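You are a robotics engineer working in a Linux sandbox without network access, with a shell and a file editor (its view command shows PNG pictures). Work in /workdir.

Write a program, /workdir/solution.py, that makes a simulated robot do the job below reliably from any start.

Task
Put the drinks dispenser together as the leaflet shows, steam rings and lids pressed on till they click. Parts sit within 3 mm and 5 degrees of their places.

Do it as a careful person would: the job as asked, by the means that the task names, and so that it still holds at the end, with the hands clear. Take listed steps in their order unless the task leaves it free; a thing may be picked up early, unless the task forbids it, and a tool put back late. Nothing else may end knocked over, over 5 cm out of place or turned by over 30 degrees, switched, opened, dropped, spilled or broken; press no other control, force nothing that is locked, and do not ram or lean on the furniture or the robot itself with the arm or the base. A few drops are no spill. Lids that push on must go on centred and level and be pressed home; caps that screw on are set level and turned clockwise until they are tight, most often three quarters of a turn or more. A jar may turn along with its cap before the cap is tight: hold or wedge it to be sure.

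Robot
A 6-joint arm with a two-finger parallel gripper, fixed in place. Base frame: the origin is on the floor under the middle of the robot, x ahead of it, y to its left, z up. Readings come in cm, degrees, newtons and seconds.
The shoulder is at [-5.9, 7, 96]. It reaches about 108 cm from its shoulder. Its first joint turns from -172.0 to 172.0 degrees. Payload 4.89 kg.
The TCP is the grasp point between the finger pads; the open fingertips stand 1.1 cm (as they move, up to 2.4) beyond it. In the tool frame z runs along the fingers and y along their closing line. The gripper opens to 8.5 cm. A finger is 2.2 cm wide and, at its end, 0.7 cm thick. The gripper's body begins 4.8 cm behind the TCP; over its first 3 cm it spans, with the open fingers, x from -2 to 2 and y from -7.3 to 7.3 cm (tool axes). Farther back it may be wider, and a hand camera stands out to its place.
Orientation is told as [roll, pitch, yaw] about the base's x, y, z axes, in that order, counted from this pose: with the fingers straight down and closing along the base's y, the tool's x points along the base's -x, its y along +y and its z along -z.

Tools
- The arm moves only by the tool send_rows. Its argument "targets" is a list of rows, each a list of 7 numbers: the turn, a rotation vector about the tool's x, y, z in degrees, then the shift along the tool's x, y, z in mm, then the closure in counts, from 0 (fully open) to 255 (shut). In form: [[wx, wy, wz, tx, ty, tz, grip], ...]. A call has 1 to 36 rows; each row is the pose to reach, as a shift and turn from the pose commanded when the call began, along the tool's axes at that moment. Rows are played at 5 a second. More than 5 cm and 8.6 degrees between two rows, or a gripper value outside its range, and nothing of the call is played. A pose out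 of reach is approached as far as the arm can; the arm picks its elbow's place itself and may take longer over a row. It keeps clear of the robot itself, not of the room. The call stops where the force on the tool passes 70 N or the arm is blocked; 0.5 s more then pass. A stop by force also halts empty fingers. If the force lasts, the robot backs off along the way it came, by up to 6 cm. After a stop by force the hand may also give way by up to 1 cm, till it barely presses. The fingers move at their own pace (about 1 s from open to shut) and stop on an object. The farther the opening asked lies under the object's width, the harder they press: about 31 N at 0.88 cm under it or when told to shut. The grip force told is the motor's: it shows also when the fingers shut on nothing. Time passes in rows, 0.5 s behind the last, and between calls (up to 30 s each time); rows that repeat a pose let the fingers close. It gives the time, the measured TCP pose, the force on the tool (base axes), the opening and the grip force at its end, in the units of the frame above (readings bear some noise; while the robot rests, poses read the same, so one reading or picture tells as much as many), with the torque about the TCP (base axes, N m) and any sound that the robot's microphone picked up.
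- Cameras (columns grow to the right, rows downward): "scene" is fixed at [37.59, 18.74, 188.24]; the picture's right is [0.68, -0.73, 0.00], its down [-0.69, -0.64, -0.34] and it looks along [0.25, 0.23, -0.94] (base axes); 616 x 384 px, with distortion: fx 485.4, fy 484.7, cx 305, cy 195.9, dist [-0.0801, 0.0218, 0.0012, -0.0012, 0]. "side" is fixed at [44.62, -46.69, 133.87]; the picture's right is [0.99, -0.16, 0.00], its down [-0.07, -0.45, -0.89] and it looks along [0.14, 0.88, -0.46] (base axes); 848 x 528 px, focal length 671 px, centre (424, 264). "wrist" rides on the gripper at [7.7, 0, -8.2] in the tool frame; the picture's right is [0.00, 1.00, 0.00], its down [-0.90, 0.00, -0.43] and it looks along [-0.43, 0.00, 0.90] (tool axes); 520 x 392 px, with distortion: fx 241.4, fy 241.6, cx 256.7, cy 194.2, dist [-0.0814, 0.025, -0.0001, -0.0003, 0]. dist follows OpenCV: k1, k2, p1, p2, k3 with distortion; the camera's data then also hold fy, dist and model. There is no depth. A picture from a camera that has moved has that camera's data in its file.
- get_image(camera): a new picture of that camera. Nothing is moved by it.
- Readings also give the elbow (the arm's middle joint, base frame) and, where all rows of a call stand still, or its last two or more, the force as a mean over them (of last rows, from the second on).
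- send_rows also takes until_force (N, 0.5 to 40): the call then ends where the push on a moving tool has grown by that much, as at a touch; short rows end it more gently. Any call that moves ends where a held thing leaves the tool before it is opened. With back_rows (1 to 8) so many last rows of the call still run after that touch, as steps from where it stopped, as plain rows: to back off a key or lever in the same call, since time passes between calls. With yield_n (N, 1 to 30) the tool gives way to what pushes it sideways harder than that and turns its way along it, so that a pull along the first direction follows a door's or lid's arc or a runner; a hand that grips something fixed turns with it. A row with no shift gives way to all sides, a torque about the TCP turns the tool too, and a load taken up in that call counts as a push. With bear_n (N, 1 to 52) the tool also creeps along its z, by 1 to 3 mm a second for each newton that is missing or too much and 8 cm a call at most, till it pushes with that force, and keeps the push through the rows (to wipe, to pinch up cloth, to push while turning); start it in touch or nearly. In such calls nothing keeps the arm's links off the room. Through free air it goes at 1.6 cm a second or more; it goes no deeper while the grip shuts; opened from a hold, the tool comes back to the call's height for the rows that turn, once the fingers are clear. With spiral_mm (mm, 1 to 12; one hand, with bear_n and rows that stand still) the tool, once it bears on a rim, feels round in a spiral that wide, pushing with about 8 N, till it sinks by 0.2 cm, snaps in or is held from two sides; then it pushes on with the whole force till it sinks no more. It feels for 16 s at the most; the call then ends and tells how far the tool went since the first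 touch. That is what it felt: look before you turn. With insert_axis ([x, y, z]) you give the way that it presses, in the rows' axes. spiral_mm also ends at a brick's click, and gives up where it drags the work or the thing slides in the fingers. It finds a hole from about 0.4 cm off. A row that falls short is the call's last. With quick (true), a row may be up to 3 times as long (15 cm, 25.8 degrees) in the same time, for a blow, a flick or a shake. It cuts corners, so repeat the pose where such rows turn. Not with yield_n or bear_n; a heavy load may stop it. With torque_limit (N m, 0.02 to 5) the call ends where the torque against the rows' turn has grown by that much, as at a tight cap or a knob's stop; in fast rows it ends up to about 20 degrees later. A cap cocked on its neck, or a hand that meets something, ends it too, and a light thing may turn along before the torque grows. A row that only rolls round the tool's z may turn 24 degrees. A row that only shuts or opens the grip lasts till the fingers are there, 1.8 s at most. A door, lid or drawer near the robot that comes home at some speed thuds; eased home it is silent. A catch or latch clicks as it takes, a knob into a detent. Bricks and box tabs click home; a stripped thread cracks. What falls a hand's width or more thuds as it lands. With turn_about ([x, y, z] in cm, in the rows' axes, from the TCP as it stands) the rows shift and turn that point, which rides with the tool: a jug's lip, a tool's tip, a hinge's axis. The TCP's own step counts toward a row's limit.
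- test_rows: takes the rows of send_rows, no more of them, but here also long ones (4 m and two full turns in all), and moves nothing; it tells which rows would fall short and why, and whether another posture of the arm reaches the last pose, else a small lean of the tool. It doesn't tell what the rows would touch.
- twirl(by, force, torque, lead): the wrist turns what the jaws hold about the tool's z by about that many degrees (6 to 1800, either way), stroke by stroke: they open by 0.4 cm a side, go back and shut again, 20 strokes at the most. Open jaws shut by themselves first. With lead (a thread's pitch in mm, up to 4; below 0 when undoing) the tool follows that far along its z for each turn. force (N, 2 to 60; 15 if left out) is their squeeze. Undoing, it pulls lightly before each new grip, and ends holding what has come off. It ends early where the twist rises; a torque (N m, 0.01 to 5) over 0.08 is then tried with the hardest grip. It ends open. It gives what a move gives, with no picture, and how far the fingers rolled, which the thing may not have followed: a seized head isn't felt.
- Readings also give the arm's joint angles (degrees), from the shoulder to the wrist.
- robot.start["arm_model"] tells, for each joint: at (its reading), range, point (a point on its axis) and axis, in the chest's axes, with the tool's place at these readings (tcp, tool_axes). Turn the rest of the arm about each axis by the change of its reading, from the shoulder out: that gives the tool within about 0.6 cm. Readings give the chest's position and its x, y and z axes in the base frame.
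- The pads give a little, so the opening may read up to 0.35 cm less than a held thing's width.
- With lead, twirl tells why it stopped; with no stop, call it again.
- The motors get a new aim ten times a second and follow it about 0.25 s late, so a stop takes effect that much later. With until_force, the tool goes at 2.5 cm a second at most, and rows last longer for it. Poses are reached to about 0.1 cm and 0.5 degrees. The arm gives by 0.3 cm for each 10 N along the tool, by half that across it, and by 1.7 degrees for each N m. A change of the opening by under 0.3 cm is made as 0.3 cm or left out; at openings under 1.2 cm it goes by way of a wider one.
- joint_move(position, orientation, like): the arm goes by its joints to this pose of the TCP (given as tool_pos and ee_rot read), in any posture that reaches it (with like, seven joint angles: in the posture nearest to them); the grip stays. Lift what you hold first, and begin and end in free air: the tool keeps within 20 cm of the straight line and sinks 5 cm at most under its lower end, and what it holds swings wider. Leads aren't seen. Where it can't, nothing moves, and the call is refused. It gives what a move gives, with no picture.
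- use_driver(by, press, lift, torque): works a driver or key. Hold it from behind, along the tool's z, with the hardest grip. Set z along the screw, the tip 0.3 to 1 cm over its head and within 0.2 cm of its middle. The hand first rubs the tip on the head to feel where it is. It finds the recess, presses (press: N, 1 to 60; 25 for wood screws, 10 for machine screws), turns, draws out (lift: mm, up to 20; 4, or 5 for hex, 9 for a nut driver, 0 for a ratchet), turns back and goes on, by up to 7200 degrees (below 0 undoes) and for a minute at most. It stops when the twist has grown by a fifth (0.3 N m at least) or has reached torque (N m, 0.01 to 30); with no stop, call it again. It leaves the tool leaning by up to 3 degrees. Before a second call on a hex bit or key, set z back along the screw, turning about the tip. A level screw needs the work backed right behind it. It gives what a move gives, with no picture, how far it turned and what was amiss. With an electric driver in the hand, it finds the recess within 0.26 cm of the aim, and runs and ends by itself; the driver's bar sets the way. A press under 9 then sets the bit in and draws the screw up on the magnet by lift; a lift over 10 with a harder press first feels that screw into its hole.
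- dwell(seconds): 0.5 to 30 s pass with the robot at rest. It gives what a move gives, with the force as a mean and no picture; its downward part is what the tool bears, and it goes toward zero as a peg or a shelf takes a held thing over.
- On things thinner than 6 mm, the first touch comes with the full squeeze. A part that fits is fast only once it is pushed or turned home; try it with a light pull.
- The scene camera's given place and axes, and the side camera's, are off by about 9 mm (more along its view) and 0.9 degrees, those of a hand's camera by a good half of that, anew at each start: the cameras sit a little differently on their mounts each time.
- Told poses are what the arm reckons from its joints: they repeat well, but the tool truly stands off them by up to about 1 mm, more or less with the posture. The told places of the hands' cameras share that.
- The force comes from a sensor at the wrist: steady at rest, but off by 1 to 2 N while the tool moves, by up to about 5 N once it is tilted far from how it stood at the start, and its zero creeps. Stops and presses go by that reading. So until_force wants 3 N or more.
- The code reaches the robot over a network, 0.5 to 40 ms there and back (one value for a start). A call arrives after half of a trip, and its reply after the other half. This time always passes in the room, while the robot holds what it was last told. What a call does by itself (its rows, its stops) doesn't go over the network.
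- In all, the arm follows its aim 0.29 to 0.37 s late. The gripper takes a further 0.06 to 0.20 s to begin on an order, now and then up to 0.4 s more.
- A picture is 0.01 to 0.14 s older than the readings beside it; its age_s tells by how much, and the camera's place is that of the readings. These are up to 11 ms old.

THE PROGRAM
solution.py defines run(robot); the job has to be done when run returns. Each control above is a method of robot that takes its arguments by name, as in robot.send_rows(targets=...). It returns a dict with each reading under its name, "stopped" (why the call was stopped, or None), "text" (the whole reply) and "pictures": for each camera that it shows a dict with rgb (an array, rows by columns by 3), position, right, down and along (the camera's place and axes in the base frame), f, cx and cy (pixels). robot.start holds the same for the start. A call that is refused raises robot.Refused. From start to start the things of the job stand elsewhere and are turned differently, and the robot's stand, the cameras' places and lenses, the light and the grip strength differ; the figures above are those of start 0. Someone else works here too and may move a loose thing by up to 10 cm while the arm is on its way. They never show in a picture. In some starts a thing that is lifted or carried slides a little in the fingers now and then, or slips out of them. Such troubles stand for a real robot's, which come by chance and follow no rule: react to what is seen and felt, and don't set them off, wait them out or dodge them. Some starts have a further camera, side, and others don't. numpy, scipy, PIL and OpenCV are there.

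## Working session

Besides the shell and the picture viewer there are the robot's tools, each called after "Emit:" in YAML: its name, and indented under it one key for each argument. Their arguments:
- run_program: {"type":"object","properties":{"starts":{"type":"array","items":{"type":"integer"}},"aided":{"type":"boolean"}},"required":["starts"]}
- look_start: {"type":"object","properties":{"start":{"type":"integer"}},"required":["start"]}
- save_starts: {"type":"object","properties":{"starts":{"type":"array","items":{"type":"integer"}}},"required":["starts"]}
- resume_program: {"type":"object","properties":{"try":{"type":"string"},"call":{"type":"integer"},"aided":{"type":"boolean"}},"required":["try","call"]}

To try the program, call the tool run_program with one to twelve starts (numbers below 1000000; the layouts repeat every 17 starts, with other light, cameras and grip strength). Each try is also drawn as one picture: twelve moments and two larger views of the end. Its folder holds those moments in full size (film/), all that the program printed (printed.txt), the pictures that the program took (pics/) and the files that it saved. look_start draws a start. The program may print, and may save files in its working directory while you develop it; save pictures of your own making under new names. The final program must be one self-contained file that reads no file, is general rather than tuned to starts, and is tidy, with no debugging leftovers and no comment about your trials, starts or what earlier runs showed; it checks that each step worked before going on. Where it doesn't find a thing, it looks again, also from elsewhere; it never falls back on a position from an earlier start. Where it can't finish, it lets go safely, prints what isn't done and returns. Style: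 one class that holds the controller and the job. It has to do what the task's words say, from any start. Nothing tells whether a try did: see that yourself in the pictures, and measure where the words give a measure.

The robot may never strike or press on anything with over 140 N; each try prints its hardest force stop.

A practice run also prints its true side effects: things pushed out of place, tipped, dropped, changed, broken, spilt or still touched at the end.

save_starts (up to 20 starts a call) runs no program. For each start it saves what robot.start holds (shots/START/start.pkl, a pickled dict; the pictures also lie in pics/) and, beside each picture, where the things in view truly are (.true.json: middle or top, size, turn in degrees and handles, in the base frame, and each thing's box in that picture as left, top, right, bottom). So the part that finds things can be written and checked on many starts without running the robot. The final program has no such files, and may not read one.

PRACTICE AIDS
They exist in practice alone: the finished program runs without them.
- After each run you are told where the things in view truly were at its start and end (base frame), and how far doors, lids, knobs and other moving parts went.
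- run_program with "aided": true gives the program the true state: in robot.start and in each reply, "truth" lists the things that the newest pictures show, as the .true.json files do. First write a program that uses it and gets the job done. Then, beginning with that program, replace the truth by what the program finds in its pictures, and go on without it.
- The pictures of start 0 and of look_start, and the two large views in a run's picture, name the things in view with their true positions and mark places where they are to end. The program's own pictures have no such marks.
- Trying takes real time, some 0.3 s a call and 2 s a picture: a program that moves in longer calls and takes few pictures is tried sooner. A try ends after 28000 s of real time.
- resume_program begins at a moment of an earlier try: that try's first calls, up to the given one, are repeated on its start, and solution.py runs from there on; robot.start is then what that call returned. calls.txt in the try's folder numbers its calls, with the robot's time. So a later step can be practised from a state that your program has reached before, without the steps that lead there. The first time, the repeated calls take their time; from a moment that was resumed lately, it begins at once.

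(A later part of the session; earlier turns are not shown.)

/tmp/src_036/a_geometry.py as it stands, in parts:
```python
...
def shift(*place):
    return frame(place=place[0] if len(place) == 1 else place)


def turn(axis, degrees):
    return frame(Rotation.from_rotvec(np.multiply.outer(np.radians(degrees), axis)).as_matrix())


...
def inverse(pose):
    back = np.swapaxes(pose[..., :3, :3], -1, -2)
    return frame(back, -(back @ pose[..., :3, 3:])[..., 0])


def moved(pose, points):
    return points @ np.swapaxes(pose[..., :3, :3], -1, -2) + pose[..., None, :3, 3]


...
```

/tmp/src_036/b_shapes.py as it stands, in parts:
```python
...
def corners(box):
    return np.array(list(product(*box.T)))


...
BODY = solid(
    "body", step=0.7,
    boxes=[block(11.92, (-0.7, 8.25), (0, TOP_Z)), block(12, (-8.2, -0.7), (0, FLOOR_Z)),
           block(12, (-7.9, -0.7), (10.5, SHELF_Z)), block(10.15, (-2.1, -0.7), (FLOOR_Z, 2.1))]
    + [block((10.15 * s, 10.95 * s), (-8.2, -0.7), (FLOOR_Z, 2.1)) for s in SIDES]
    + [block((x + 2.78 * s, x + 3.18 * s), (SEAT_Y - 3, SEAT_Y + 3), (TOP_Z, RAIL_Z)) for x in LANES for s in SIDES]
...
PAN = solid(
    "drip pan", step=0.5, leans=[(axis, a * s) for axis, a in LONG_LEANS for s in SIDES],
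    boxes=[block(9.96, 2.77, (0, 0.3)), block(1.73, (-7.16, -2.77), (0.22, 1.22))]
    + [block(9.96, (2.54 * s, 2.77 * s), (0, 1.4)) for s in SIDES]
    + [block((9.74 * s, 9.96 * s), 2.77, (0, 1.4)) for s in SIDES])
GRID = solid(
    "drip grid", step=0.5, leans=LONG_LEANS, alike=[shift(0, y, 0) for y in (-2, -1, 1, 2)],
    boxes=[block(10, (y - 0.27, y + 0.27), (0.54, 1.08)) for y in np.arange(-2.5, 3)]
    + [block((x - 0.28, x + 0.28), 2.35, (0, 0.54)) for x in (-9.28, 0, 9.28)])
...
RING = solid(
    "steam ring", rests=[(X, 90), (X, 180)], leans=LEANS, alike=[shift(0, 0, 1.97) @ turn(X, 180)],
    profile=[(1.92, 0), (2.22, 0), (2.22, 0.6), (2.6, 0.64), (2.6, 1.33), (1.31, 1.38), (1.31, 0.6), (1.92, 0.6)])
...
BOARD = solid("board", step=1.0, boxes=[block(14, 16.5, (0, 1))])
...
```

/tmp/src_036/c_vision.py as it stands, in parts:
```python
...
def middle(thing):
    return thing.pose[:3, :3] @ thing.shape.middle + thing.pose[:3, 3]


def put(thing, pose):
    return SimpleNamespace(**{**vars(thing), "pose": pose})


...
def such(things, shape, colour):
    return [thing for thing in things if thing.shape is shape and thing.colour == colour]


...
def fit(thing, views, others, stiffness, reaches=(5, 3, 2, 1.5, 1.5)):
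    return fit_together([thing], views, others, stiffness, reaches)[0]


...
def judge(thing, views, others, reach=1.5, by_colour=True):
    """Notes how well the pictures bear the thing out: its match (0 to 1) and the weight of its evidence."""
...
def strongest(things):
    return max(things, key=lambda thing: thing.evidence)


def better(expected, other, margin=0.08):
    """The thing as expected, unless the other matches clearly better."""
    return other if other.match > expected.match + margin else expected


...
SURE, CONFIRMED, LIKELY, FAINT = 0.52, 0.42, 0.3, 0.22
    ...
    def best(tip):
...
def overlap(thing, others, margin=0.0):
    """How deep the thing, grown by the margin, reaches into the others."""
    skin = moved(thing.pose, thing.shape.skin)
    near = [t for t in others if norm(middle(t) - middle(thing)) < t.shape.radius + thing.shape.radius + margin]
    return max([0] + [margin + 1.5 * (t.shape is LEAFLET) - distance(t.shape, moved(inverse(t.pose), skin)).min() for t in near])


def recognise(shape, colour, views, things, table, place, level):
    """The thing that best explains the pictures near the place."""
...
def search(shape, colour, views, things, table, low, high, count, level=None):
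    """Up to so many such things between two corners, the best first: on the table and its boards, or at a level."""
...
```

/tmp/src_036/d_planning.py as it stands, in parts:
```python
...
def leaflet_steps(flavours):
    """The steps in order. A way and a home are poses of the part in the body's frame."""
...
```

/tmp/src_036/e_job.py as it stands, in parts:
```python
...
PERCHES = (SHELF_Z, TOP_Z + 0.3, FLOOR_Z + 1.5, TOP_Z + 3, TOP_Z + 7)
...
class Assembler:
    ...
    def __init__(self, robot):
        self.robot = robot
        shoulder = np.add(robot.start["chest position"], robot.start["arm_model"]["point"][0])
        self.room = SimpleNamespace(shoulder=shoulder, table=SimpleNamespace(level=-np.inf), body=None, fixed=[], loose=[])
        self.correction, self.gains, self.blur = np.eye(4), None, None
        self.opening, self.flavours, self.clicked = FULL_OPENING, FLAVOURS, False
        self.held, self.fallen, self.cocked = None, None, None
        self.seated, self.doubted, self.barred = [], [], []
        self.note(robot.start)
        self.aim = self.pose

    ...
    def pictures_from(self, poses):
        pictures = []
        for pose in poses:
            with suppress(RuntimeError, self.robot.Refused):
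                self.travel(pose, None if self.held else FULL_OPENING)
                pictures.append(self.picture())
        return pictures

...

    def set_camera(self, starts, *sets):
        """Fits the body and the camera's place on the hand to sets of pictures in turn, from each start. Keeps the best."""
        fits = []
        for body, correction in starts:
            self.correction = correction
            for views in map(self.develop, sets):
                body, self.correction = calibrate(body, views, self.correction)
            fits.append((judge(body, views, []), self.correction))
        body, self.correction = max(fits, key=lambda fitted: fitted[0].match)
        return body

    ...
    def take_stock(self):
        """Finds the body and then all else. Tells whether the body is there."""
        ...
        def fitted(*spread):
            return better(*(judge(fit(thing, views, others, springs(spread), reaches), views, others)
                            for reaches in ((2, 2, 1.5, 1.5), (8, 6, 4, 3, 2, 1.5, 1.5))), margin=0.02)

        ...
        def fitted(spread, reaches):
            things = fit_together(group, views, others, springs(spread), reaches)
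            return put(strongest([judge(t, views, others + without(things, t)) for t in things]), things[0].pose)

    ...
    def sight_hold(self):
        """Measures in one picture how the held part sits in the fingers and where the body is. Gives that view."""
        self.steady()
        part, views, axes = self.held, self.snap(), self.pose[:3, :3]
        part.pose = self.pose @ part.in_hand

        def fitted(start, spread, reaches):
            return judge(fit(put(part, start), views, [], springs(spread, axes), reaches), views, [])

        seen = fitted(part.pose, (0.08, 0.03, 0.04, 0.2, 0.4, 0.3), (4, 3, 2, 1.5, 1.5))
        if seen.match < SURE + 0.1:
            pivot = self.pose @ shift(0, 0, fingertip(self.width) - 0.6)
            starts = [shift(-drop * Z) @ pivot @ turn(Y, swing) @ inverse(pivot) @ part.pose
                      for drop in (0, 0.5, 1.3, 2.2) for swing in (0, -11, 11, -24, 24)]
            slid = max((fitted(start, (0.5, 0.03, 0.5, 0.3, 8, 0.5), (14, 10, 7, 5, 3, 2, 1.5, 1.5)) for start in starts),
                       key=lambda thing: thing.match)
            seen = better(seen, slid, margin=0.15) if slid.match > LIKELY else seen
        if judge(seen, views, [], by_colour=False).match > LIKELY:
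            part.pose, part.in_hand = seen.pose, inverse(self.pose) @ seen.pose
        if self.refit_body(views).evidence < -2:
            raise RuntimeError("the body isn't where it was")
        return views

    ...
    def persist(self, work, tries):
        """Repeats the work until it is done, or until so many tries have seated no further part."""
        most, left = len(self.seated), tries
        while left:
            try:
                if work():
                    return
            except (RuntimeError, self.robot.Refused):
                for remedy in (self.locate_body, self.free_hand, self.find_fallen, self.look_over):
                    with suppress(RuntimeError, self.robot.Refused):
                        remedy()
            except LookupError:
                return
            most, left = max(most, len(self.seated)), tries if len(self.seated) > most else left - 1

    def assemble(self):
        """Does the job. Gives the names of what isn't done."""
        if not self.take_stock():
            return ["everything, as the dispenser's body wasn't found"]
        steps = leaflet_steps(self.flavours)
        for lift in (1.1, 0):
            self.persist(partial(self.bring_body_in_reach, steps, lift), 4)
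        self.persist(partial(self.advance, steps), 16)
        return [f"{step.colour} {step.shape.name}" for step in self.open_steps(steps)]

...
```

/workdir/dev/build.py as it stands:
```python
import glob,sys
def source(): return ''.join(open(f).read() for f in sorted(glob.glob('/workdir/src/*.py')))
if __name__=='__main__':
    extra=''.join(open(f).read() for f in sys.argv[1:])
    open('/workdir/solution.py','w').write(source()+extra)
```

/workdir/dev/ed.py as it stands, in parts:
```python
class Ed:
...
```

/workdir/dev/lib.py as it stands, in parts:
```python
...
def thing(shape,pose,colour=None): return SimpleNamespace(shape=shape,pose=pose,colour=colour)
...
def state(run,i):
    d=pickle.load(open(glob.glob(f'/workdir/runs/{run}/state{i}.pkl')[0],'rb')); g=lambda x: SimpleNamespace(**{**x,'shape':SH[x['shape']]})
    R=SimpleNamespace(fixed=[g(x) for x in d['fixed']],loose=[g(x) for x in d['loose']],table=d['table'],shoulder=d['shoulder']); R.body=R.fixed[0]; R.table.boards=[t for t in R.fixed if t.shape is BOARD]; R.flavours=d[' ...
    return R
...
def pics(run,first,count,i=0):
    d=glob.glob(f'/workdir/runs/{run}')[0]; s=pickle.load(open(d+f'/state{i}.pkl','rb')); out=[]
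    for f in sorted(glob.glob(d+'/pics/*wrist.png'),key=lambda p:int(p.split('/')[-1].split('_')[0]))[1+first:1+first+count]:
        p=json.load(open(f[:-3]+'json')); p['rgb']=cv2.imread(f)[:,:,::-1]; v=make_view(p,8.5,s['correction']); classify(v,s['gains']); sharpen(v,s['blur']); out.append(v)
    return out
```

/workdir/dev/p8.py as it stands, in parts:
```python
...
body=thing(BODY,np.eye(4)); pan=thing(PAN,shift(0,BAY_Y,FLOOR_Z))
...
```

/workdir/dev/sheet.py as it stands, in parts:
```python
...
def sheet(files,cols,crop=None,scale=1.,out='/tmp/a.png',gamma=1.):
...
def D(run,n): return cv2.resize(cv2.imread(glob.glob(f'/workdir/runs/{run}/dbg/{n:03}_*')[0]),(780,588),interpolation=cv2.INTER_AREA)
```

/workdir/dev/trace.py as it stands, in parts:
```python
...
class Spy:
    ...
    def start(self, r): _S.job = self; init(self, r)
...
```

```bash
cd /workdir && cat dev/l.py; grep -n "" runs/037_start242/log.txt | grep -n -i -E "err|slip|isn't|not found" | head -40; wc runs/037_start242/log.txt
```

```text
import sys,re,glob
# l.py RUN from_call to_call [regex to keep]
rows=open(glob.glob(f'/workdir/runs/{sys.argv[1]}/log.txt')[0]).read().split('\n')
for x in rows:
    m=re.match(r'\s*([\d.]+) c(\d+) (.*)',x)
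    if not m or not int(sys.argv[2])<=int(m[2])<=int(sys.argv[3]): continue
    t=m[3].strip()
    if len(sys.argv)>4:
        if not re.search(sys.argv[4],t): continue
    elif re.match(r'steady|seat|width|body \d+ .* m0\.[5-9]',t): continue
    t=re.sub(r'\s+',' ',t).replace('[ ','[').replace(' ]',']'); t=re.sub(r'(?<![\d])0\.(?=\d)','.',t); t=re.sub(r' real\d+| was\[.*?\]| body\[.*?\]|final=','',t).replace("'until_force': ",'u').replace('stopped in ','')
    print(m[2],t[:170])
181:181: 659.8 c327 !! the part slipped out
215:215: 879.0 c464 !! the part isn't where it was
226:226: 918.3 c489 !! part not found
240:240:1073.6 c589 !! the part isn't where it was
251:251:1115.7 c614 !! part not found
379:379:1663.9 c901 !! the part slipped out
  472  5364 31654 runs/037_start242/log.txt
```

```bash
cd /workdir && cat dev/trace.py; cat dev/sheet.py
```

```text
# ---- development tracing
import resource, json, os, pickle, time, traceback
np.set_printoptions(precision=2, suppress=True, linewidth=200)
CFG = json.load(open('/workdir/dev/cfg.json'))
_S = SimpleNamespace(calls=0, pics=0, job=None, truth=[], n=0, t0=time.time(), notes=[])
_SH = {s.name: s for s in (BODY, PAN, GRID, NOZZLE, FUNNEL, RING, CANISTER, STIRRER, LID, LEAFLET, BOARD, HOLDER)}
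def log(*a):
    with open('log.txt', 'a') as f: print(f"{_S.job.reply['t']:6.1f} c{_S.calls}", *a, file=f)
def pp(T): return np.r_[T[:3, 3], Rotation.from_matrix(T[:3, :3]).as_euler('xyz', degrees=True)].round(2)
def nm(t): return t.shape.name.split()[-1]
def err(t):
    c = [np.array(x['centre']) - middle(t) for x in _S.truth if nm(t) in x['name']]
    c = min(c, key=norm, default=None)
    return '' if c is None or norm(c) > 2.5 else f'true{c}'
def show(tag, views, things):
    os.makedirs('dbg', exist_ok=True)
    for view in views[:2]:
        _S.n += 1; im = cv2.resize(np.uint8(255 * (view.source[0]['rgb'][:, :, ::-1] / 255) ** .75), None, fx=2, fy=2, interpolation=cv2.INTER_CUBIC)
        for t, c in zip(things, [(255, 0, 255), (0, 255, 255), (0, 255, 0)]):
            e = outline(t.shape, moved(inverse(t.pose), view.pose[None, :3, 3])[0]); P = moved(t.pose, e[:, 0]); u = project(view, P)
            k = pick(view.clear, u) & ~hidden(view, P, [t] + [o for o in _S.job.covers() if o.shape is not t.shape or norm(middle(o) - middle(t)) > 2])
            for p in 2 * u[k] + .5: cv2.circle(im, tuple((p * 16).astype(int).tolist()), 14, c, -1, cv2.LINE_AA, 4)
        cv2.imwrite(f'dbg/{_S.n:03}_{tag}.jpg', im)
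    return f'#{_S.n}'
def keep(tag, views, things, **more):
    if CFG.get('keep') and len(views) == 1:
        with open('views.pkl', 'ab') as f: pickle.dump(dict(tag=tag, n=_S.n, views=[v.source for v in views], correction=_S.job.correction, gains=_S.job.gains, blur=_S.job.blur, things=[(t.shape.name, t.colour, t.pose) for t in things], room=[(t.shape.name, t.colour, t.pose) for t in _S.job.things], truth=_S.truth, **more), f)
class Spy:
    def __init__(s, robot): s.r, s.start, s.Refused = robot, robot.start, robot.Refused
    def get_image(s, **k):
        _S.calls += 1; r = s.r.get_image(**k); _S.truth = r.get('truth', []); _S.truth = _S.truth.get('things', []) if isinstance(_S.truth, dict) else _S.truth; return r
    def send_rows(s, **k):
        _S.calls += 1
        if getattr(_S, 'drop', None) is not None and _S.job.held and len(k['targets']) > 6:
            n = min(_S.drop, len(k['targets']) - 3); _S.drop = None; rows = [list(x) for x in k['targets'][:n + 3]]
            for x in rows[n:]: x[6] = max(x[6] - 70, 0)
            r = s.r.send_rows(targets=rows); log('DROP', nm(_S.job.held), n, r['tool_pos'], 'thud' in r['text']); r['text'] += ' left the tool'; r['stopped'] = 'x'; _S.notes.append('D'); return r
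        try: r = s.r.send_rows(**k)
        except s.Refused as e: log('REFUSED', e); raise
        extra = [l for l in r['text'].split('\n') if l.split(':')[0] not in ('t', 'tool_pos', 'ee_rot', 'ft_force', 'moment', 'gripper_width', 'gripper_force', 'joint angles', 'elbow', 'chest position', 'chest axes', 'truth', "joints allow a turn about the tool's z of") and l.strip()]
        if extra and (r['stopped'] or any(w in ' '.join(extra) for w in ('heard', 'reach')) or 'bear_n' in k): log('   >', {a: b for a, b in k.items() if a in ('until_force', 'bear_n')}, ' | '.join(extra).replace('the force on the tool changed by as much as was asked', 'touch').split('; the commanded')[0][:330], np.array(r['ft_force']))
        return r
def wrap(name):
    def deco(f):
        old = getattr(Assembler, name); setattr(Assembler, name, lambda self, *a, **k: f(self, partial(old, self), *a, **k))
    return deco
_make_view = make_view
def make_view(p, w, c):
    v = _make_view(p, w, c); v.source = (p, w); return v
@wrap('refit')
def _(j, old, t, views):
    r = old(t, views)
    if not getattr(_S, 'quiet', 0):
        log(' refit', nm(t), f'v{len(views)} m{r.match:.2f} e{r.evidence:.1f} g{judge(put(r, r.pose), views, j.covers(t), by_colour=False).match:.2f}', 'flat' if r.flat else f'tilt{tilt(r):.0f}', middle(r) - middle(t), err(r), show('refit_' + nm(t), views, [r]) if (len(views) == 1 or r.match < .5) and not getattr(_S, 'all', 0) else ''); keep('refit', views, [r])
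    return r
@wrap('locate')
def _(j, old, t, *a):
    _S.part = t; r = old(t, *a); log(' located', nm(t), f'm{t.match:.2f}', middle(t), f'tilt{tilt(t):.0f}', err(t)); return r
@wrap('refit_body')
def _(j, old, views):
    a = j.room.body.pose; r = old(views); log(' body', len(views), pp(inverse(a) @ r.pose)[[0, 1, 2, 5]], f'm{r.match:.2f} e{r.evidence:.1f}'); return r
@wrap('sight_hold')
def _(j, old):
    t = j.held; a = t.in_hand; v = old(); m = put(t, t.in_hand); m0 = put(t, a)
    log(' hold', nm(t), f'm{judge(put(t, t.pose), v, [], by_colour=False).match:.2f} w{j.width}', middle(m) - middle(m0), np.degrees(untwist(t.in_hand @ inverse(a))[3:]), err(t), err(put(t, j.pose @ a)).replace('true', 'was'), err(j.room.body).replace('true', 'body'), show('hold_' + nm(t), v, [t, j.room.body])); keep('hold', v, [t, j.room.body], tool=j.pose, before=a); return v
@wrap('steady')
def _(j, old):
    a = untwist(inverse(j.aim) @ j.pose); old(); b = untwist(inverse(j.aim) @ j.pose)
    if CFG.get('verbose') or norm(b[:3]) > .08: log(f' steady {norm(a[:3]):.2f}/{np.degrees(norm(a[3:])):.2f} -> {norm(b[:3]):.2f}/{np.degrees(norm(b[3:])):.2f}')
@wrap('can_follow')
def _(j, old, way):
    r = old(way)
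    if not r: P = np.concatenate([line(*way, step=1.0), backing(way[-1])]); log(' cannot follow', awkwardness(j.room, P).max(), [(nm(t), round(float(c), 2)) for t in without(j.things, j.held) if (c := clearance(j.room, P, j.width, [t]).min()) < 0])
    return r
@wrap('feel')
def _(j, old, *p, **k):
    r = old(*p, **k)
    if k.get('step') == .1 and not j.held: g = next(t for t in j.room.loose if t.shape is GRID); log(' PROUD', round((inverse(j.pose) @ j.room.body.pose @ g.step.home @ shift(0, -2.8, 0.92))[2, 3] - fingertip(7), 2), f'lean{angle_between(j.pose[:3, 2], -Z):.0f}')
    if r > .15: log(f' feel short {r:.2f}', p[-1][:3, 3] - j.pose[:3, 3])
    return r
@wrap('lead_in')
def _(j, old, step, way):
    r = old(step, way); log(' lead_in', r, 'tool-way', (j.pose[:3, 3] - way[-1][:3, 3]) @ j.room.body.pose[:3, :3]); return r
@wrap('seat_offset')
def _(j, old, *a):
    r = old(*a); log(' seat', pp(r)[[0, 1, 5]]); return r
@wrap('grasp')
def _(j, old, t, m):
    T = t.pose @ m.grip; log('grasp', nm(t), t.colour, f"final={getattr(m, 'final', 0)} cost{getattr(m, 'cost', 0):.1f} w{m.width} lean{angle_between(T[:3, 2], -Z):.0f} phi{angle_between(m.grip[:3, 2], -Z):.0f} st{stretch(posture(T, j.room.shoulder)):.0f}"); old(t, m); log(' width', j.width)
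@wrap('is_home')
def _(j, old, t, step):
    r = old(t, step); o = inverse(j.room.body.pose @ step.home) @ t.pose
    if norm(o[:3, 3]) < 3 and not np.allclose(o, getattr(_S, 'o', 0)): log(' home?', r, pp(o))
    _S.o = o; return r
def pack(j, steps):
    T = j.things; f = lambda t: dict(shape=t.shape.name, colour=t.colour, pose=t.pose, flat=getattr(t, 'flat', False), match=getattr(t, 'match', 0), step=next((i for i, s in enumerate(steps) if s is getattr(t, 'step', None)), None), seated=any(t is s for s in j.seated), fast=any(t is s for s in j.seated))
    return dict(fixed=[f(t) for t in j.room.fixed], loose=[f(t) for t in j.room.loose], table=j.room.table, correction=j.correction, gains=j.gains, blur=j.blur, flavours=j.flavours, opening=j.opening, calls=_S.calls, shoulder=j.room.shoulder, scene={k: v for k, v in j.robot.start['pictures']['scene'].items() if k != 'rgb'})
_steps = leaflet_steps
def leaflet_steps(f):
    _S.steps = _steps(f); j = _S.job
    for t in j.things:
        if isinstance(getattr(t, 'step', None), int): t.step = _S.steps[t.step]
    return _S.steps
@wrap('take_stock')
def _(j, old):
    if CFG.get('resume'):
        d = pickle.load(open(CFG['resume'], 'rb')); g = lambda x: SimpleNamespace(**{'fast': x['seated'], **x, 'shape': _SH[x['shape']], 'pose': twist(untwist(x['pose']))})
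        j.room.fixed, j.room.loose, j.room.table = [g(x) for x in d['fixed']], [g(x) for x in d['loose']], d['table']; j.room.body = j.room.fixed[0]; j.room.table.boards = [t for t in j.room.fixed if t.shape is BOARD]
        j.seated = [t for t in j.room.fixed if t.seated]; j.correction, j.gains, j.flavours, j.opening, _S.calls = d['correction'], d['gains'], d['flavours'], d['opening'], d['calls']; j.blur = d['blur']; return True
    r = old(); log('stock', r, pp(j.correction), *[f'{nm(t)}:{getattr(t, "match", 0):.2f}' + (f't{tilt(t):.0f}' if tilt(t) > 3 else '') for t in j.things]); return r
@wrap('bring_body_in_reach')
def _(j, old, steps, lift):
    if j.seated: return True
    try: r = old(steps, lift)
    except RuntimeError as e: log('!!', e); _S.notes.append(f'body:{e}'); raise
    log('body in reach', r); return r
@wrap('work_on')
def _(j, old, step):
    i = next(i for i, s in enumerate(_S.steps) if s is step)
    if i >= CFG.get('stop', 20): raise KeyboardInterrupt
    if not os.path.exists(f'state{i}.pkl'): pickle.dump(pack(j, _S.steps), open(f'state{i}.pkl', 'wb'))
    if i in CFG.get('flip', []):
        CFG['flip'].remove(i); t = j.next_part(step); rest = next(r for r in t.shape.rests if r[2, 2] < -0.99); log('FLIP')
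        goal = rising(parking_places(j.room, t.shape, without(j.things, t), [rest])[0])
        for _ in range(4):
            m = j.fetch(t, goal); j.park(m.way); j.locate(t)
            if tilt(t) > 140: break
        t.step = step; log('FLIPPED', tilt(t))
    log(f'== step {i} {step.shape.name} real{time.time() - _S.t0:.0f}'); _S.tries = getattr(_S, 'tries', 0) + 1
    try: r = old(step)
    except RuntimeError as e:
        log('!!', e); _S.notes.append(f'{i}:{e}')
        if len(_S.notes) > CFG.get('errors', 99): raise KeyboardInterrupt
        raise
    return r
@wrap('fetch')
def _(j, old, t, way=None):
    r = old(t, way); _S.rng = getattr(_S, 'rng', None) or np.random.default_rng(int(abs(j.room.body.pose[0, 3]) * 1000))
    if _S.rng.random() < CFG.get('drop', 0) and _S.notes.count('D') < 7: _S.drop = int(_S.rng.integers(0, 8))
    return r
@wrap('press_on')
def _(j, old, t):
    r = old(t); log(' press', r); return r
@wrap('follow_neighbours')
def _(j, old, t, views):
    a = [(o, middle(o), o.match) for o in j.room.loose]; _S.quiet = True; old(t, views); _S.quiet = False
    for o, p, m in a:
        if norm(middle(o) - p) > .5 or (o.match == 0) > (m == 0): log(' neighbour', nm(o), middle(o) - p, f'm{o.match:.2f}', err(o))
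@wrap('look_over')
def _(j, old):
    _S.quiet = False; _S.all = True; n = len(j.seated); old(); _S.all = False; log('look_over', n, len(j.seated))
_run = run
def run(robot):
    spy = Spy(robot)
    if CFG.get('resume'):
        d = pickle.load(open(CFG['resume'], 'rb')); spy.start = dict(robot.start); spy.start['arm_model'] = dict(point=[d['shoulder'] - robot.start['chest position']]); spy.start['pictures'] = dict(scene=d['scene'])
    init = Assembler.__init__
    def start(self, r): _S.job = self; init(self, r)
    Assembler.__init__ = start
    try: _run(spy)
    except KeyboardInterrupt: print('ABORT')
    except Exception: print(traceback.format_exc()[-900:])
    print(f"t{_S.job.reply['t']:.0f} real{time.time() - _S.t0:.0f} cpu{time.process_time():.0f} rss{resource.getrusage(0).ru_maxrss // 1024}", '; '.join(n for n in _S.notes if n != 'D').replace('the part ', '')[:400])
import sys,cv2,numpy as np,os
def sheet(files,cols,crop=None,scale=1.,out='/tmp/a.png',gamma=1.):
    s=[]
    for f in files:
        i=cv2.imread(f) if isinstance(f,str) else f
        if crop: i=i[crop[1]:crop[3],crop[0]:crop[2]]
        i=cv2.resize(i,None,fx=scale,fy=scale,interpolation=cv2.INTER_CUBIC if scale>1 else cv2.INTER_AREA)
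        if gamma!=1: i=(255*(i/255.)**gamma).astype(np.uint8)
        if isinstance(f,str): cv2.putText(i,os.path.basename(f)[:-4],(3,14),0,.5,(0,255,255),1)
        s.append(i)
    H=max(i.shape[0] for i in s);W=max(i.shape[1] for i in s)
    s=[cv2.copyMakeBorder(i,0,H-i.shape[0],0,W-i.shape[1],cv2.BORDER_CONSTANT) for i in s]
    while len(s)%cols: s.append(s[0]*0)
    cv2.imwrite(out,np.vstack([np.hstack(s[i:i+cols]) for i in range(0,len(s),cols)]))
import glob
def P(run,c):
    d=glob.glob(f'/workdir/runs/{run}')[0]
    f=sorted(glob.glob(d+'/pics/*wrist.png'),key=lambda p:int(p.split('/')[-1].split('_')[0]))
    n=sum('get_image' in x for x in open(d+'/calls.txt').read().split('\n')[:c]); return f[n-1+(f[0].endswith('000_wrist.png'))]
def D(run,n): return cv2.resize(cv2.imread(glob.glob(f'/workdir/runs/{run}/dbg/{n:03}_*')[0]),(780,588),interpolation=cv2.INTER_AREA)
```

```bash
cd /workdir && python dev/l.py 037_start242 315 680
```

```text
316 > {u28} heard: snap | row 18: touch [-1. -1.3 3.2]
316 feel short 2.19 [.02 .06 -2.19]
318 press True
318 == step 9 steam ring
318 grasp ring blue True cost2.4 w5.2 lean0 phi0 st62
322 refit ring v1 m.55 e3.3 g.55 flat [.03 .03 -0.] #37
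327 > {} heard: thud | row 12: the held thing left the tool [.1 -.3 -.4]
327 !! the part slipped out
336 refit ring v2 m.04 e-3.2 g.12 tilt1 [-.03 .02 -.09] #39
344 refit ring v6 m.05 e-5.7 g.13 tilt3 [-.06 .01 -0.] #41
352 refit ring v4 m.72 e10.6 g.72 tilt1 [-.06 .03 -.03] true[.02 .07 .05]
352 refit funnel v4 m.73 e14.0 g.73 tilt0 [-.04 -.01 .04] true[-.03 -.02 0.]
352 refit funnel v4 m.77 e15.2 g.77 tilt0 [-.01 .01 .02] true[-.02 .04 .02]
352 refit grid v4 m.68 e10.0 g.68 tilt6 [-.06 -.08 .43] true[.1 .07 -.42]
352 look_over 9 9
352 == step 9 steam ring
352 grasp ring blue True cost2.4 w5.2 lean0 phi0 st68
356 refit ring v1 m.57 e3.6 g.57 flat [.02 .03 -0.] #42
362 hold ring m.45 w5.12 [.01 .01 0.] [0. .01 0.] #43
365 > {u5} row 8: touch [-.1 -.4 .3]
365 feel short .65 [.01 -.06 -.65]
365 lead_in True tool-way [-.05 -.04 .15]
368 refit ring v1 m.55 e3.3 g.55 tilt0 [-.17 .04 .02] #44
368 home? True [.04 -.18 .02 .07 -.25 149.98]
373 > {u28} heard: snap | row 16: touch [-.9 -.8 3.6]
373 feel short 2.22 [-.05 -.03 -2.22]
375 press True
375 == step 10 steam ring
452 refit ring v2 m.34 e1.6 g.34 tilt121 [-.07 .05 .02] #46
460 refit ring v6 m.32 e2.3 g.32 tilt121 [-.05 .03 .03] #48
460 located ring m.43 [61.15 54.64 89.8] tilt5
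460 grasp ring blue True cost3.5 w5.2 lean10 phi15 st70
464 refit ring v1 m.17 e-.9 g.17 tilt5 [-.03 .07 0.] #49
464 !! the part isn't where it was
477 refit ring v4 m.75 e4.6 g.75 tilt2 [.02 -.07 -0.]
477 refit ring v4 m.79 e11.9 g.79 tilt0 [-.07 .04 -.06] true[.03 .08 .09]
477 refit funnel v4 m.78 e15.3 g.78 tilt0 [-.04 -.02 .04] true[-.03 .01 .03]
477 refit grid v4 m.65 e12.6 g.65 tilt1 [.03 -.03 -.07] true[.01 .04 .1]
477 look_over 10 10
477 == step 10 steam ring
481 refit ring v2 m.19 e-.8 g.22 tilt6 [-.05 -.06 -.03] #51
489 refit ring v6 m.21 e-.9 g.22 tilt6 [-0. -.05 .01] #53
489 !! part not found
501 refit ring v4 m.74 e10.8 g.74 tilt0 [-0. -.04 -.04]
501 refit ring v4 m.78 e11.8 g.78 tilt0 [-.07 .03 -.05] true[.03 .08 .07]
501 refit funnel v4 m.78 e15.3 g.78 tilt0 [-.04 -.02 .03] true[-.04 0. .02]
501 refit grid v4 m.69 e13.7 g.69 tilt0 [.03 -.01 -.08] true[.01 .01 .1]
501 look_over 10 10
501 == step 10 steam ring
577 refit ring v2 m.40 e2.8 g.40 tilt122 [-.09 .06 0.] #55
585 refit ring v6 m.34 e3.2 g.34 tilt121 [-.06 .04 .03] #57
585 located ring m.53 [65.12 61.3 89.92] tilt3 true[-.82 1.4 -.72]
585 grasp ring blue True cost3.2 w5.2 lean12 phi15 st75
589 refit ring v1 m.14 e-1.1 g.16 tilt3 [-.18 .13 -.01] true[-.64 1.26 -.71] #58
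589 !! the part isn't where it was
602 refit ring v4 m.70 e10.0 g.70 tilt1 [-0. -.04 -.05]
602 refit ring v4 m.83 e9.2 g.83 tilt1 [-.07 .02 -.06] true[.02 .1 .08]
602 refit funnel v4 m.76 e14.9 g.76 tilt0 [-.04 -.02 .03] true[-.04 .02 .03]
602 refit grid v4 m.63 e11.8 g.63 tilt1 [.07 -.03 -.15] true[-.04 .04 .18]
602 look_over 10 10
602 == step 10 steam ring
606 refit ring v2 m.15 e-1.4 g.21 tilt4 [.02 -.01 -.07] true[-.84 1.4 -.65] #60
614 refit ring v6 m.23 e-.5 g.27 tilt13 [-.02 .14 -.02] true[-.8 1.25 -.7] #62
614 !! part not found
626 refit ring v4 m.72 e10.4 g.72 tilt1 [0. -.03 -.04]
626 refit ring v4 m.74 e10.8 g.74 tilt1 [-.08 .03 -.04] true[.05 .09 .06]
626 refit funnel v4 m.75 e14.6 g.75 tilt0 [-.03 -.01 .03] true[-.04 .01 .02]
626 refit grid v4 m.67 e13.1 g.67 tilt1 [.05 -.01 -.07] true[-0. .03 .08]
626 look_over 10 10
626 == step 10 steam ring
```

```bash
cd /workdir && python dev/l.py 037_start242 626 780 | head -30; cd dev && python -c "
from sheet import *
sheet([D('037_start242',n) for n in (39,46,55,63)],2)"
```

```text
626 refit ring v4 m.72 e10.4 g.72 tilt1 [0. -.03 -.04]
626 refit ring v4 m.74 e10.8 g.74 tilt1 [-.08 .03 -.04] true[.05 .09 .06]
626 refit funnel v4 m.75 e14.6 g.75 tilt0 [-.03 -.01 .03] true[-.04 .01 .02]
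626 refit grid v4 m.67 e13.1 g.67 tilt1 [.05 -.01 -.07] true[-0. .03 .08]
626 look_over 10 10
626 == step 10 steam ring
702 refit ring v2 m.37 e2.3 g.37 tilt121 [-.07 .06 -.08] #64
710 refit ring v6 m.34 e3.1 g.34 tilt121 [-.07 .05 -.08] #66
710 located ring m.37 [70.43 42.58 76.52] tilt121
710 grasp ring blue False cost20.0 w5.2 lean27 phi148 st75
714 refit ring v1 m.37 e1.9 g.37 tilt121 [-.01 .03 -.02] #67
721 hold ring m.36 w5.12 [.04 0. 0.] [.01 -.02 .01] #68
725 == step 10 steam ring
730 refit ring v2 m.48 e4.8 g.48 flat [-.15 .04 0.] #70
730 located ring m.48 [74.56 29.44 77.58] tilt90
730 grasp ring blue True cost6.3 w5.2 lean30 phi60 st71
734 refit ring v1 m.39 e1.5 g.49 flat [0. .06 0.] #71
741 hold ring m.52 w5.12 [.11 0. .01] [0. -.07 -0.] #72
744 > {u5} row 9: touch [.7 1.8 -2.]
744 feel short .60 [-.01 .02 -.6]
744 lead_in True tool-way [.02 .02 .1]
747 refit ring v1 m.56 e3.0 g.56 tilt2 [-.09 -.03 -.01] #73
747 home? True [.08 -.05 -.01 -1.8 -.41 120.02]
752 > {u28} heard: snap | row 16: touch [0. -.1 3.1]
752 feel short 2.23 [-.05 -.04 -2.23]
754 press True
754 == step 11 canister
754 grasp canister orange True cost1.4 w5.4 lean15 phi15 st74
758 refit canister v1 m.60 e5.4 g.60 flat [-.1 .11 0.] true[-.03 0. .02] #74
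764 body 1 [.01 -.02 -.01 -.04] m.49 e6.0
```

View /tmp/a.png

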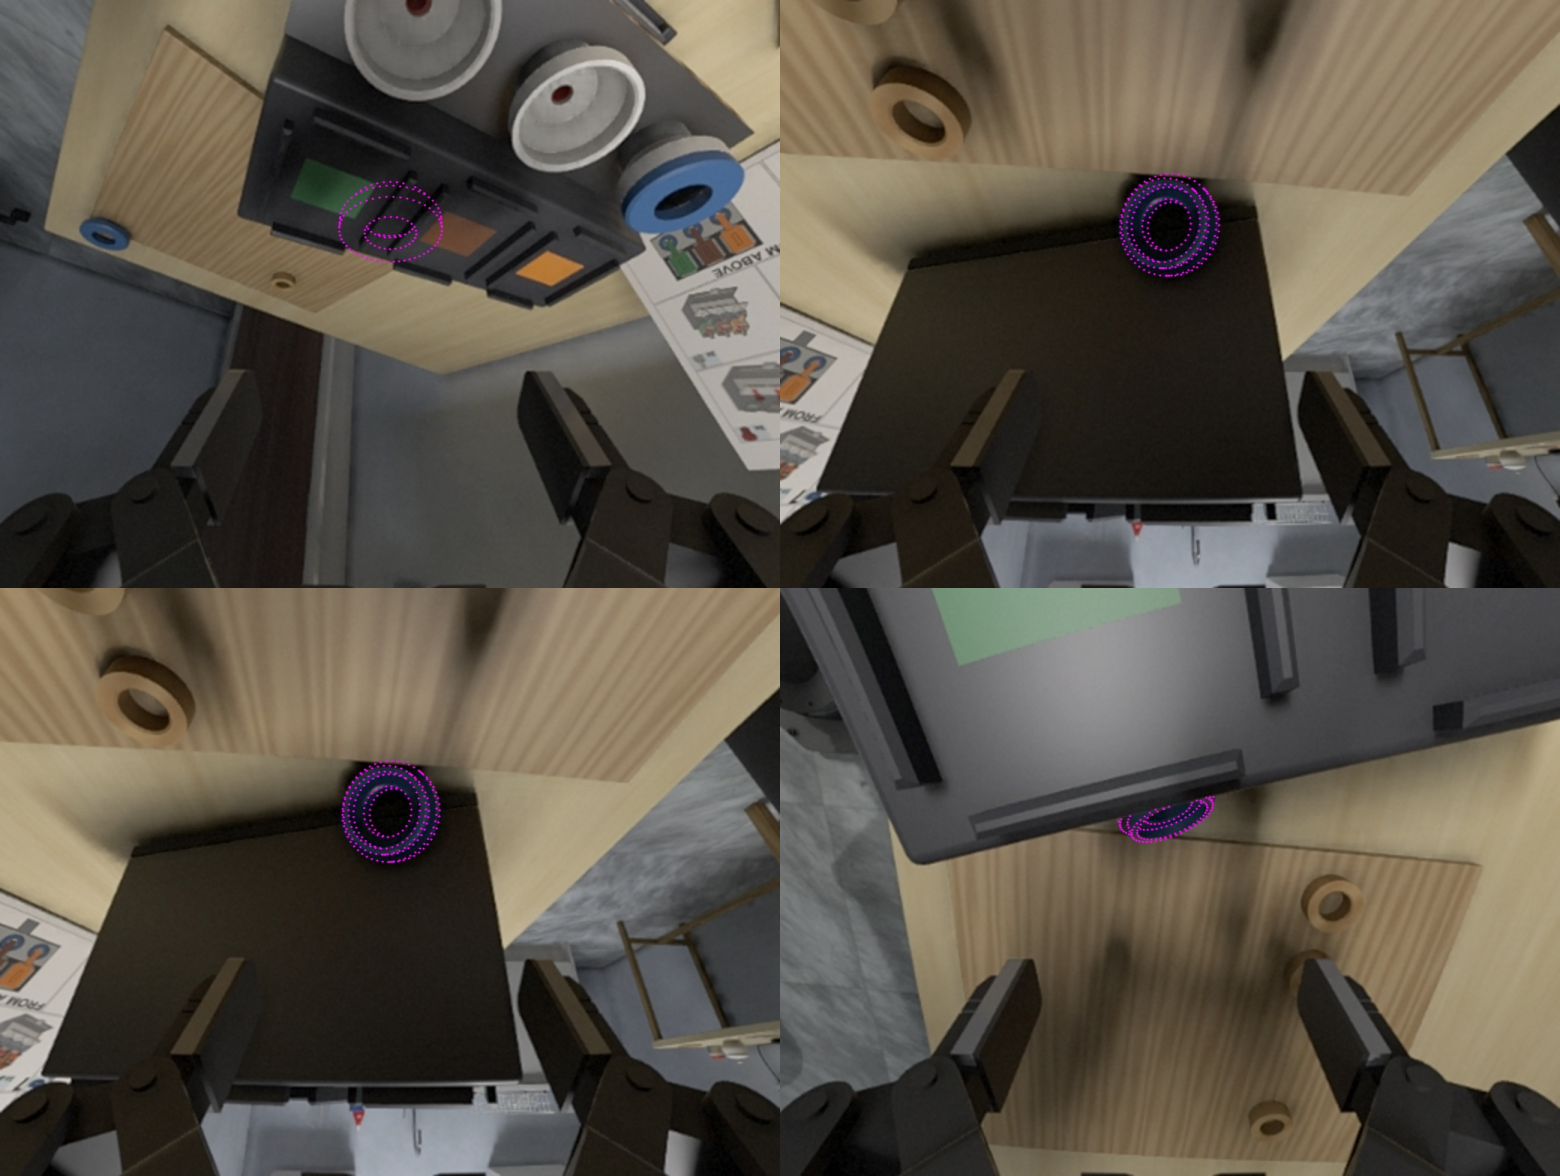

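```bash
cd /workdir && cat dev/lib.py; sed -n 445,465p runs/037_start242/calls.txt | cut -c1-100; ls runs/037_start242 | head -40
```

```text
import build,pickle,glob,json,time,sys
open('/tmp/_sol.py','w').write(build.source())
exec(compile(build.source(),'/tmp/_sol.py','exec'))
from sheet import sheet
np.set_printoptions(precision=2,suppress=True,linewidth=170)
def data(n): return pickle.load(open(glob.glob(f'/workdir/runs/01[01]_start{n}/data.pkl')[0],'rb'))
def truth(n): return json.load(open(f'/workdir/shots/{n}/pics/000_scene.true.json'))['things']
def thing(shape,pose,colour=None): return SimpleNamespace(shape=shape,pose=pose,colour=colour)
def draw(view,things,others=[],size=None,gamma=.75,margin=12,scale=1):
    pts=[]
    for t in things:
        e=outline(t.shape,moved(inverse(t.pose),view.pose[None,:3,3])[0]); P=moved(t.pose,e[:,0]); u=project(view,P)
        k=pick(view.clear,u)&~hidden(view,P,things+others); pts.append(u[k])
    u=np.concatenate(pts+[np.zeros((0,2))]); im=view.rgb[:,:,::-1].astype(np.uint8).copy()
    if size and len(u):
        lo,hi=u.min(0),u.max(0); ce=(lo+hi)/2; s=size/((hi-lo).max()+margin); A=np.array([[s,0,size/2-s*ce[0]],[0,s,size/2-s*ce[1]]]); wh=(size,size)
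    elif size: return np.zeros((size,size,3),np.uint8)
    else: A=np.array([[scale,0,0],[0,scale,0.]]); wh=(int(520*scale),int(392*scale))
    im=cv2.warpAffine(im,A,wh,flags=cv2.INTER_CUBIC); im=(255*(im/255.)**gamma).astype(np.uint8)
    for p in u@A[:,:2].T+A[:,2]: cv2.circle(im,tuple((p*16).astype(int).tolist()),13,(255,0,255),-1,cv2.LINE_AA,4)
    return im
def pp(T): return np.r_[T[:3,3],Rotation.from_matrix(T[:3,:3]).as_euler('xyz',degrees=True)].round(2)
PAL=dict(table=(150,220,220),board=(60,120,150),grey=(90,90,90),white=(255,255,255),blue=(255,80,0),brown=(140,0,140),red=(0,0,255),orange=(0,150,255),green=(0,200,0))
def classimg(v):
    im=np.full(v.rgb.shape,(200,200,0),np.uint8)
    for k,c in PAL.items(): im[v.colours&(1<<list(COLOURS).index(k))>0]=c
    im[~v.clear]=0; return im
SH={s.name:s for s in (BODY,PAN,GRID,NOZZLE,FUNNEL,RING,CANISTER,STIRRER,LID,LEAFLET,BOARD,HOLDER)}
def kept(run):
    out=[]; f=open(glob.glob('/workdir/runs/'+run+'/views.pkl')[0],'rb')
    while True:
        try: d=pickle.load(f)
        except EOFError: return out
        d=SimpleNamespace(**d); d.things=[thing(SH[a],p,c) for a,c,p in d.things]; d.room=[thing(SH[a],p,c) for a,c,p in d.room]; out.append(d)
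def vw(d):
    V=[make_view(p,w,d.correction) for p,w in d.views]
    for v in V: classify(v,d.gains); sharpen(v,d.blur)
    return V
def oth(d,t): return [o for o in d.room if o.shape is not BOARD and (o.shape is not t.shape or norm(middle(o)-middle(t))>2)]
_mv=make_view
def make_view(p,w,c):
    v=_mv(p,w,c); v.rgb=np.asarray(p['rgb'],np.float32); return v
def state(run,i):
    d=pickle.load(open(glob.glob(f'/workdir/runs/{run}/state{i}.pkl')[0],'rb')); g=lambda x: SimpleNamespace(**{**x,'shape':SH[x['shape']]})
    R=SimpleNamespace(fixed=[g(x) for x in d['fixed']],loose=[g(x) for x in d['loose']],table=d['table'],shoulder=d['shoulder']); R.body=R.fixed[0]; R.table.boards=[t for t in R.fixed if t.shape is BOARD]; R.flavours=d['flavours']
    return R
def topmap(R,extra=[],out='/tmp/a.png',sc=6):
    im=np.full((int(170*sc),int(150*sc),3),255,np.uint8); f=lambda p: np.int32(np.stack([(p[...,0]+20)*sc,(125-p[...,1])*sc],-1))
    g=lattice((-20,-45,0),(130,125,0),1); k=inset(R.table,g)>0
    for p in f(g[k]): cv2.circle(im,tuple(p.tolist()),4,(200,235,245),-1)
    for r in (40,60,80,100): cv2.circle(im,tuple(f(R.shoulder).tolist()),r*sc,(180,180,180),1)
    for t,c in [(t,(0,0,0)) for t in R.fixed]+[(t,(255,0,0)) for t in R.loose]+[(t,(0,0,255)) for t in extra]:
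        for p in f(moved(t.pose,t.shape.edges[:,0])): cv2.circle(im,tuple(p.tolist()),1,c,-1)
    cv2.imwrite(out,im)
def pics(run,first,count,i=0):
    d=glob.glob(f'/workdir/runs/{run}')[0]; s=pickle.load(open(d+f'/state{i}.pkl','rb')); out=[]
    for f in sorted(glob.glob(d+'/pics/*wrist.png'),key=lambda p:int(p.split('/')[-1].split('_')[0]))[1+first:1+first+count]:
        p=json.load(open(f[:-3]+'json')); p['rgb']=cv2.imread(f)[:,:,::-1]; v=make_view(p,8.5,s['correction']); classify(v,s['gains']); sharpen(v,s['blur']); out.append(v)
    return out
445 842.4 s send_rows
446 842.4 s get_image
447 844.7 s send_rows
448 844.7 s get_image
449 851.9 s send_rows
450 851.9 s get_image
451 859.8 s send_rows
452 859.8 s get_image
453 862.3 s send_rows
454 862.3 s get_image
455 864.5 s send_rows
456 864.5 s get_image
457 867.0 s send_rows
458 867.0 s get_image
459 869.3 s send_rows
460 869.3 s get_image
461 874.5 s send_rows
462 877.9 s send_rows
463 879.0 s send_rows
464 879.0 s get_image
465 881.1 s send_rows
calls.txt
dbg
film
film.png
log.txt
pics
printed.txt
solution.py
state0.pkl
state1.pkl
state10.pkl
state11.pkl
state12.pkl
state13.pkl
state14.pkl
state15.pkl
state16.pkl
state17.pkl
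state18.pkl
state19.pkl
state2.pkl
state3.pkl
state4.pkl
state5.pkl
state6.pkl
state7.pkl
state8.pkl
state9.pkl
views.pkl
```

```bash
cd /workdir/dev && cat > w27.py <<'E'
from lib import *
run='037_start242'
calls=open(f'/workdir/runs/{run}/calls.txt').read().split('\n')
def upto(c): return sum('get_image' in x for x in calls[:c])
R=state(run,10)
for c in (460,585,710):
    n=upto(c); V=pics(run,n-6,6,10)
    things=[t for t in R.fixed+R.loose if t.shape is not BOARD]
    place=np.array([70.43,42.58,76.52])
    a=recognise(RING,'blue',V,things,R.table,place,74.0); print('true',middle(a),a.match,a.evidence)
    around=moved(R.body.pose,corners(BODY.bounds))[:,:2]
    for h in (None,)+PERCHES:
        f=search(RING,'blue',V,things,R.table,*((place[:2]-20,place[:2]+20) if h is None else (around.min(0),around.max(0))),1,None if h is None else R.table.level+h)
        print(h,[(middle(t),round(t.match,2),round(t.evidence,2)) for t in f])
E
PYTHONPATH=. python w27.py
```

```text
Traceback (most recent call last):
  File "/workdir/dev/w27.py", line 1, in <module>
    from lib import *
  File "/workdir/dev/lib.py", line 3, in <module>
    exec(compile(build.source(),'/tmp/_sol.py','exec'))
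    ~~~~^^^^^^^^^^^^^^^^^^^^^^^^^^^^^^^^^^^^^^^^^^^^^^^
  File "/tmp/_sol.py", line 13, in <module>
    import cv2
ModuleNotFoundError: No module named 'cv2'
```

```bash
cd /workdir/dev && echo $PYTHONPATH; python w27.py
```

```text
true [70.04 42.82 76.14] 0.23380491960445604 -0.419199262215654
None [(array([70.41, 42.6 , 76.5 ]), np.float64(0.29), np.float64(1.48))]
11.7 []
15.3 [(array([61.16, 54.64, 89.8 ]), np.float64(0.43), np.float64(2.3))]
2.7 []
18.0 []
22.0 []
true [70.44 42.92 76.37] 0.2518109969189657 0.06341075827063537
None [(array([70.4 , 42.64, 76.45]), np.float64(0.3), np.float64(1.72))]
11.7 []
15.3 [(array([65.13, 61.3 , 89.92]), np.float64(0.52), np.float64(2.87))]
2.7 []
18.0 []
22.0 []
true [70.4  42.61 76.46] 0.32508693434583474 2.6737697162601393
None [(array([70.41, 42.6 , 76.48]), np.float64(0.33), np.float64(2.83))]
11.7 []
15.3 [(array([61.12, 55.13, 89.9 ]), np.float64(0.45), np.float64(2.45))]
2.7 []
18.0 []
22.0 []
```

```bash
cd /workdir/dev && cat > /tmp/e1.py <<'E'
from ed import Ed
with Ed('src/e_job.py') as e:
    e.R('''        """Such parts as may lie between two corners on the table, or else may have fallen onto the body."""
''','''        """Such parts as may lie between two corners on the table, or else may have fallen onto the body.

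        A find right by a seated twin has to match better, as it may be that twin seen from few sides.
        """
''')
    e.R('''                perched = search(shape, colour, views, things, table, around.min(0), around.max(0), 1, table.level + height)
                found += [thing for thing in perched if thing.match > CONFIRMED or shape in (PAN, GRID)]
''','''                for thing in search(shape, colour, views, things, table, around.min(0), around.max(0), 1, table.level + height):
                    least = SURE + 0.08 if overlap(thing, such(things, shape, colour), 0.5) > 0 else CONFIRMED
                    found += [thing] if thing.match > least or shape in (PAN, GRID) else []
''')
    e.R('''            seen = better(seen, strongest(found)) if found else seen
''','''            seen = better(seen, strongest([seen] + found))
''')
E
cat ed.py; cp /tmp/e1.py e1.py; python e1.py; cd ..; diff src/e_job.py /tmp/src_036/e_job.py; awk 'length>130' src/*.py
```

```text
class Ed:
    def __init__(s,p): s.p='/workdir/'+p; s.s=open(s.p).read()
    def __enter__(s): return s
    def __exit__(s,t,*a):
        if t is None: open(s.p,'w').write(s.s)
    def R(s,a,b):
        assert a in s.s,a
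        s.s=s.s.replace(a,b)
    def B(s,a,b,new):
        i=s.s.index(a); j=s.s.index(b,i+1); s.s=s.s[:i]+new+s.s[j:]
281,284c281
<         """Such parts as may lie between two corners on the table, or else may have fallen onto the body.
< 
<         A find right by a seated twin has to match better, as it may be that twin seen from few sides.
<         """
---
>         """Such parts as may lie between two corners on the table, or else may have fallen onto the body."""
289,291c286,287
<                 for thing in search(shape, colour, views, things, table, around.min(0), around.max(0), 1, table.level + height):
<                     least = SURE + 0.08 if overlap(thing, such(things, shape, colour), 0.5) > 0 else CONFIRMED
<                     found += [thing] if thing.match > least or shape in (PAN, GRID) else []
---
>                 perched = search(shape, colour, views, things, table, around.min(0), around.max(0), 1, table.level + height)
>                 found += [thing for thing in perched if thing.match > CONFIRMED or shape in (PAN, GRID)]
326c322
<             seen = better(seen, strongest([seen] + found))
---
>             seen = better(seen, strongest(found)) if found else seen
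```

```bash
cd /workdir/dev && cat > e1.py <<'E'
from ed import Ed
with Ed('src/e_job.py') as e:
    e.R('''        self.robot = robot
''','''        self.robot, self.mishaps = robot, (RuntimeError, ValueError, robot.Refused)
''')
    e.R('suppress(RuntimeError, self.robot.Refused)','suppress(*self.mishaps)')
    e.R('except (RuntimeError, self.robot.Refused):','except self.mishaps:')
    e.R('''    def set_camera(self, starts, *sets):
        """Fits the body and the camera's place on the hand to sets of pictures in turn, from each start. Keeps the best."""
        fits = []
        for body, correction in starts:''','''    def set_camera(self, guesses, *sets):
        """Fits the body and the camera's place on the hand to sets of pictures in turn, from each guess. Keeps the best."""
        fits = []
        for body, correction in guesses:''')
    e.R('''        def fitted(start, spread, reaches):
            return judge(fit(put(part, start), views''','''        def fitted(guess, spread, reaches):
            return judge(fit(put(part, guess), views''')
    e.R('''            starts = [shift(-drop * Z) @ pivot @ turn(Y, swing) @ inverse(pivot) @ part.pose
                      for drop in (0, 0.5, 1.3, 2.2) for swing in (0, -11, 11, -24, 24)]
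            slid = max((fitted(start, (0.5, 0.03, 0.5, 0.3, 8, 0.5), (14, 10, 7, 5, 3, 2, 1.5, 1.5)) for start in starts),
''','''            guesses = [shift(-drop * Z) @ pivot @ turn(Y, swing) @ inverse(pivot) @ part.pose
                       for drop in (0, 0.5, 1.3, 2.2) for swing in (0, -11, 11, -24, 24)]
            slid = max((fitted(guess, (0.5, 0.03, 0.5, 0.3, 8, 0.5), (14, 10, 7, 5, 3, 2, 1.5, 1.5)) for guess in guesses),
''')
    e.R('''        if not self.take_stock():
            return ["everything, as the dispenser's body wasn't found"]
        steps = leaflet_steps(self.flavours)
''','''        steps = []
        with suppress(*self.mishaps):
            steps = leaflet_steps(self.flavours) if self.take_stock() else []
        if not steps:
            return ["everything, as the dispenser wasn't made out"]
''')
E
python e1.py; cd ..; grep -n "Refused\|leaflet_steps" src/*.py; sed -n '/def assemble/,/^def run/p' src/e_job.py
```

```text
src/d_planning.py:11:def leaflet_steps(flavours):
src/e_job.py:32:        self.robot, self.mishaps = robot, (RuntimeError, ValueError, robot.Refused)
src/e_job.py:746:            steps = leaflet_steps(self.flavours) if self.take_stock() else []
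    def assemble(self):
        """Does the job. Gives the names of what isn't done."""
        steps = []
        with suppress(*self.mishaps):
            steps = leaflet_steps(self.flavours) if self.take_stock() else []
        if not steps:
            return ["everything, as the dispenser wasn't made out"]
        for lift in (1.1, 0):
            self.persist(partial(self.bring_body_in_reach, steps, lift), 4)
        self.persist(partial(self.advance, steps), 16)
        return [f"{step.colour} {step.shape.name}" for step in self.open_steps(steps)]

    def finish(self):
        """Leaves the hand empty, open and well above the work."""
        with suppress(*self.mishaps):
            self.free_hand()
        with suppress(*self.mishaps):
            q = posture(self.pose, self.room.shoulder)
            self.travel(arm_frames(np.array([q[0], 50, 38, 0, np.pi / 2, q[5]]), self.room.shoulder)[0], FULL_OPENING)


def run(robot):
```

```bash
cd /workdir && python dev/build.py && python -m py_compile solution.py && awk 'length>130' solution.py; python -m pyflakes solution.py 2>&1 | head; python - <<'E'
import ast,re,collections
src=open('/workdir/solution.py').read(); t=ast.parse(src)
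names=collections.Counter(re.findall(r'[A-Za-z_]\w*',src))
defs=set()
for n in ast.walk(t):
    if isinstance(n,(ast.FunctionDef,ast.ClassDef)): defs.add(n.name)
    elif isinstance(n,ast.Name) and isinstance(n.ctx,ast.Store): defs.add(n.id)
    elif isinstance(n,ast.alias): defs.add(n.asname or n.name)
    elif isinstance(n,ast.Attribute) and isinstance(n.ctx,ast.Store): defs.add(n.attr)
print('once:',[d for d in defs if names[d]<2])
# unused locals / args
for f in ast.walk(t):
    if isinstance(f,ast.FunctionDef):
        st={n.id for n in ast.walk(f) if isinstance(n,ast.Name) and isinstance(n.ctx,ast.Store)}|{a.arg for a in f.args.args}
        ld={n.id for n in ast.walk(f) if isinstance(n,ast.Name) and isinstance(n.ctx,ast.Load)}
        u=st-ld-{'_','self'}
        if u: print(f.name,u)
print([n.name for n in ast.walk(t) if isinstance(n,ast.ClassDef)], len(src.split('\n')))
print([l for l in src.split('\n') if re.search(r'\bopen\(|print\(|truth|trial|\btry \d|start \d',l)])
E
```

```text
python3.13: No module named pyflakes
once: ['__init__', 'run']
arm_frames {'base'}
['Assembler'] 2018
['    print("Not done: " + ", ".join(left) if left else "The dispenser is assembled.")']
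```

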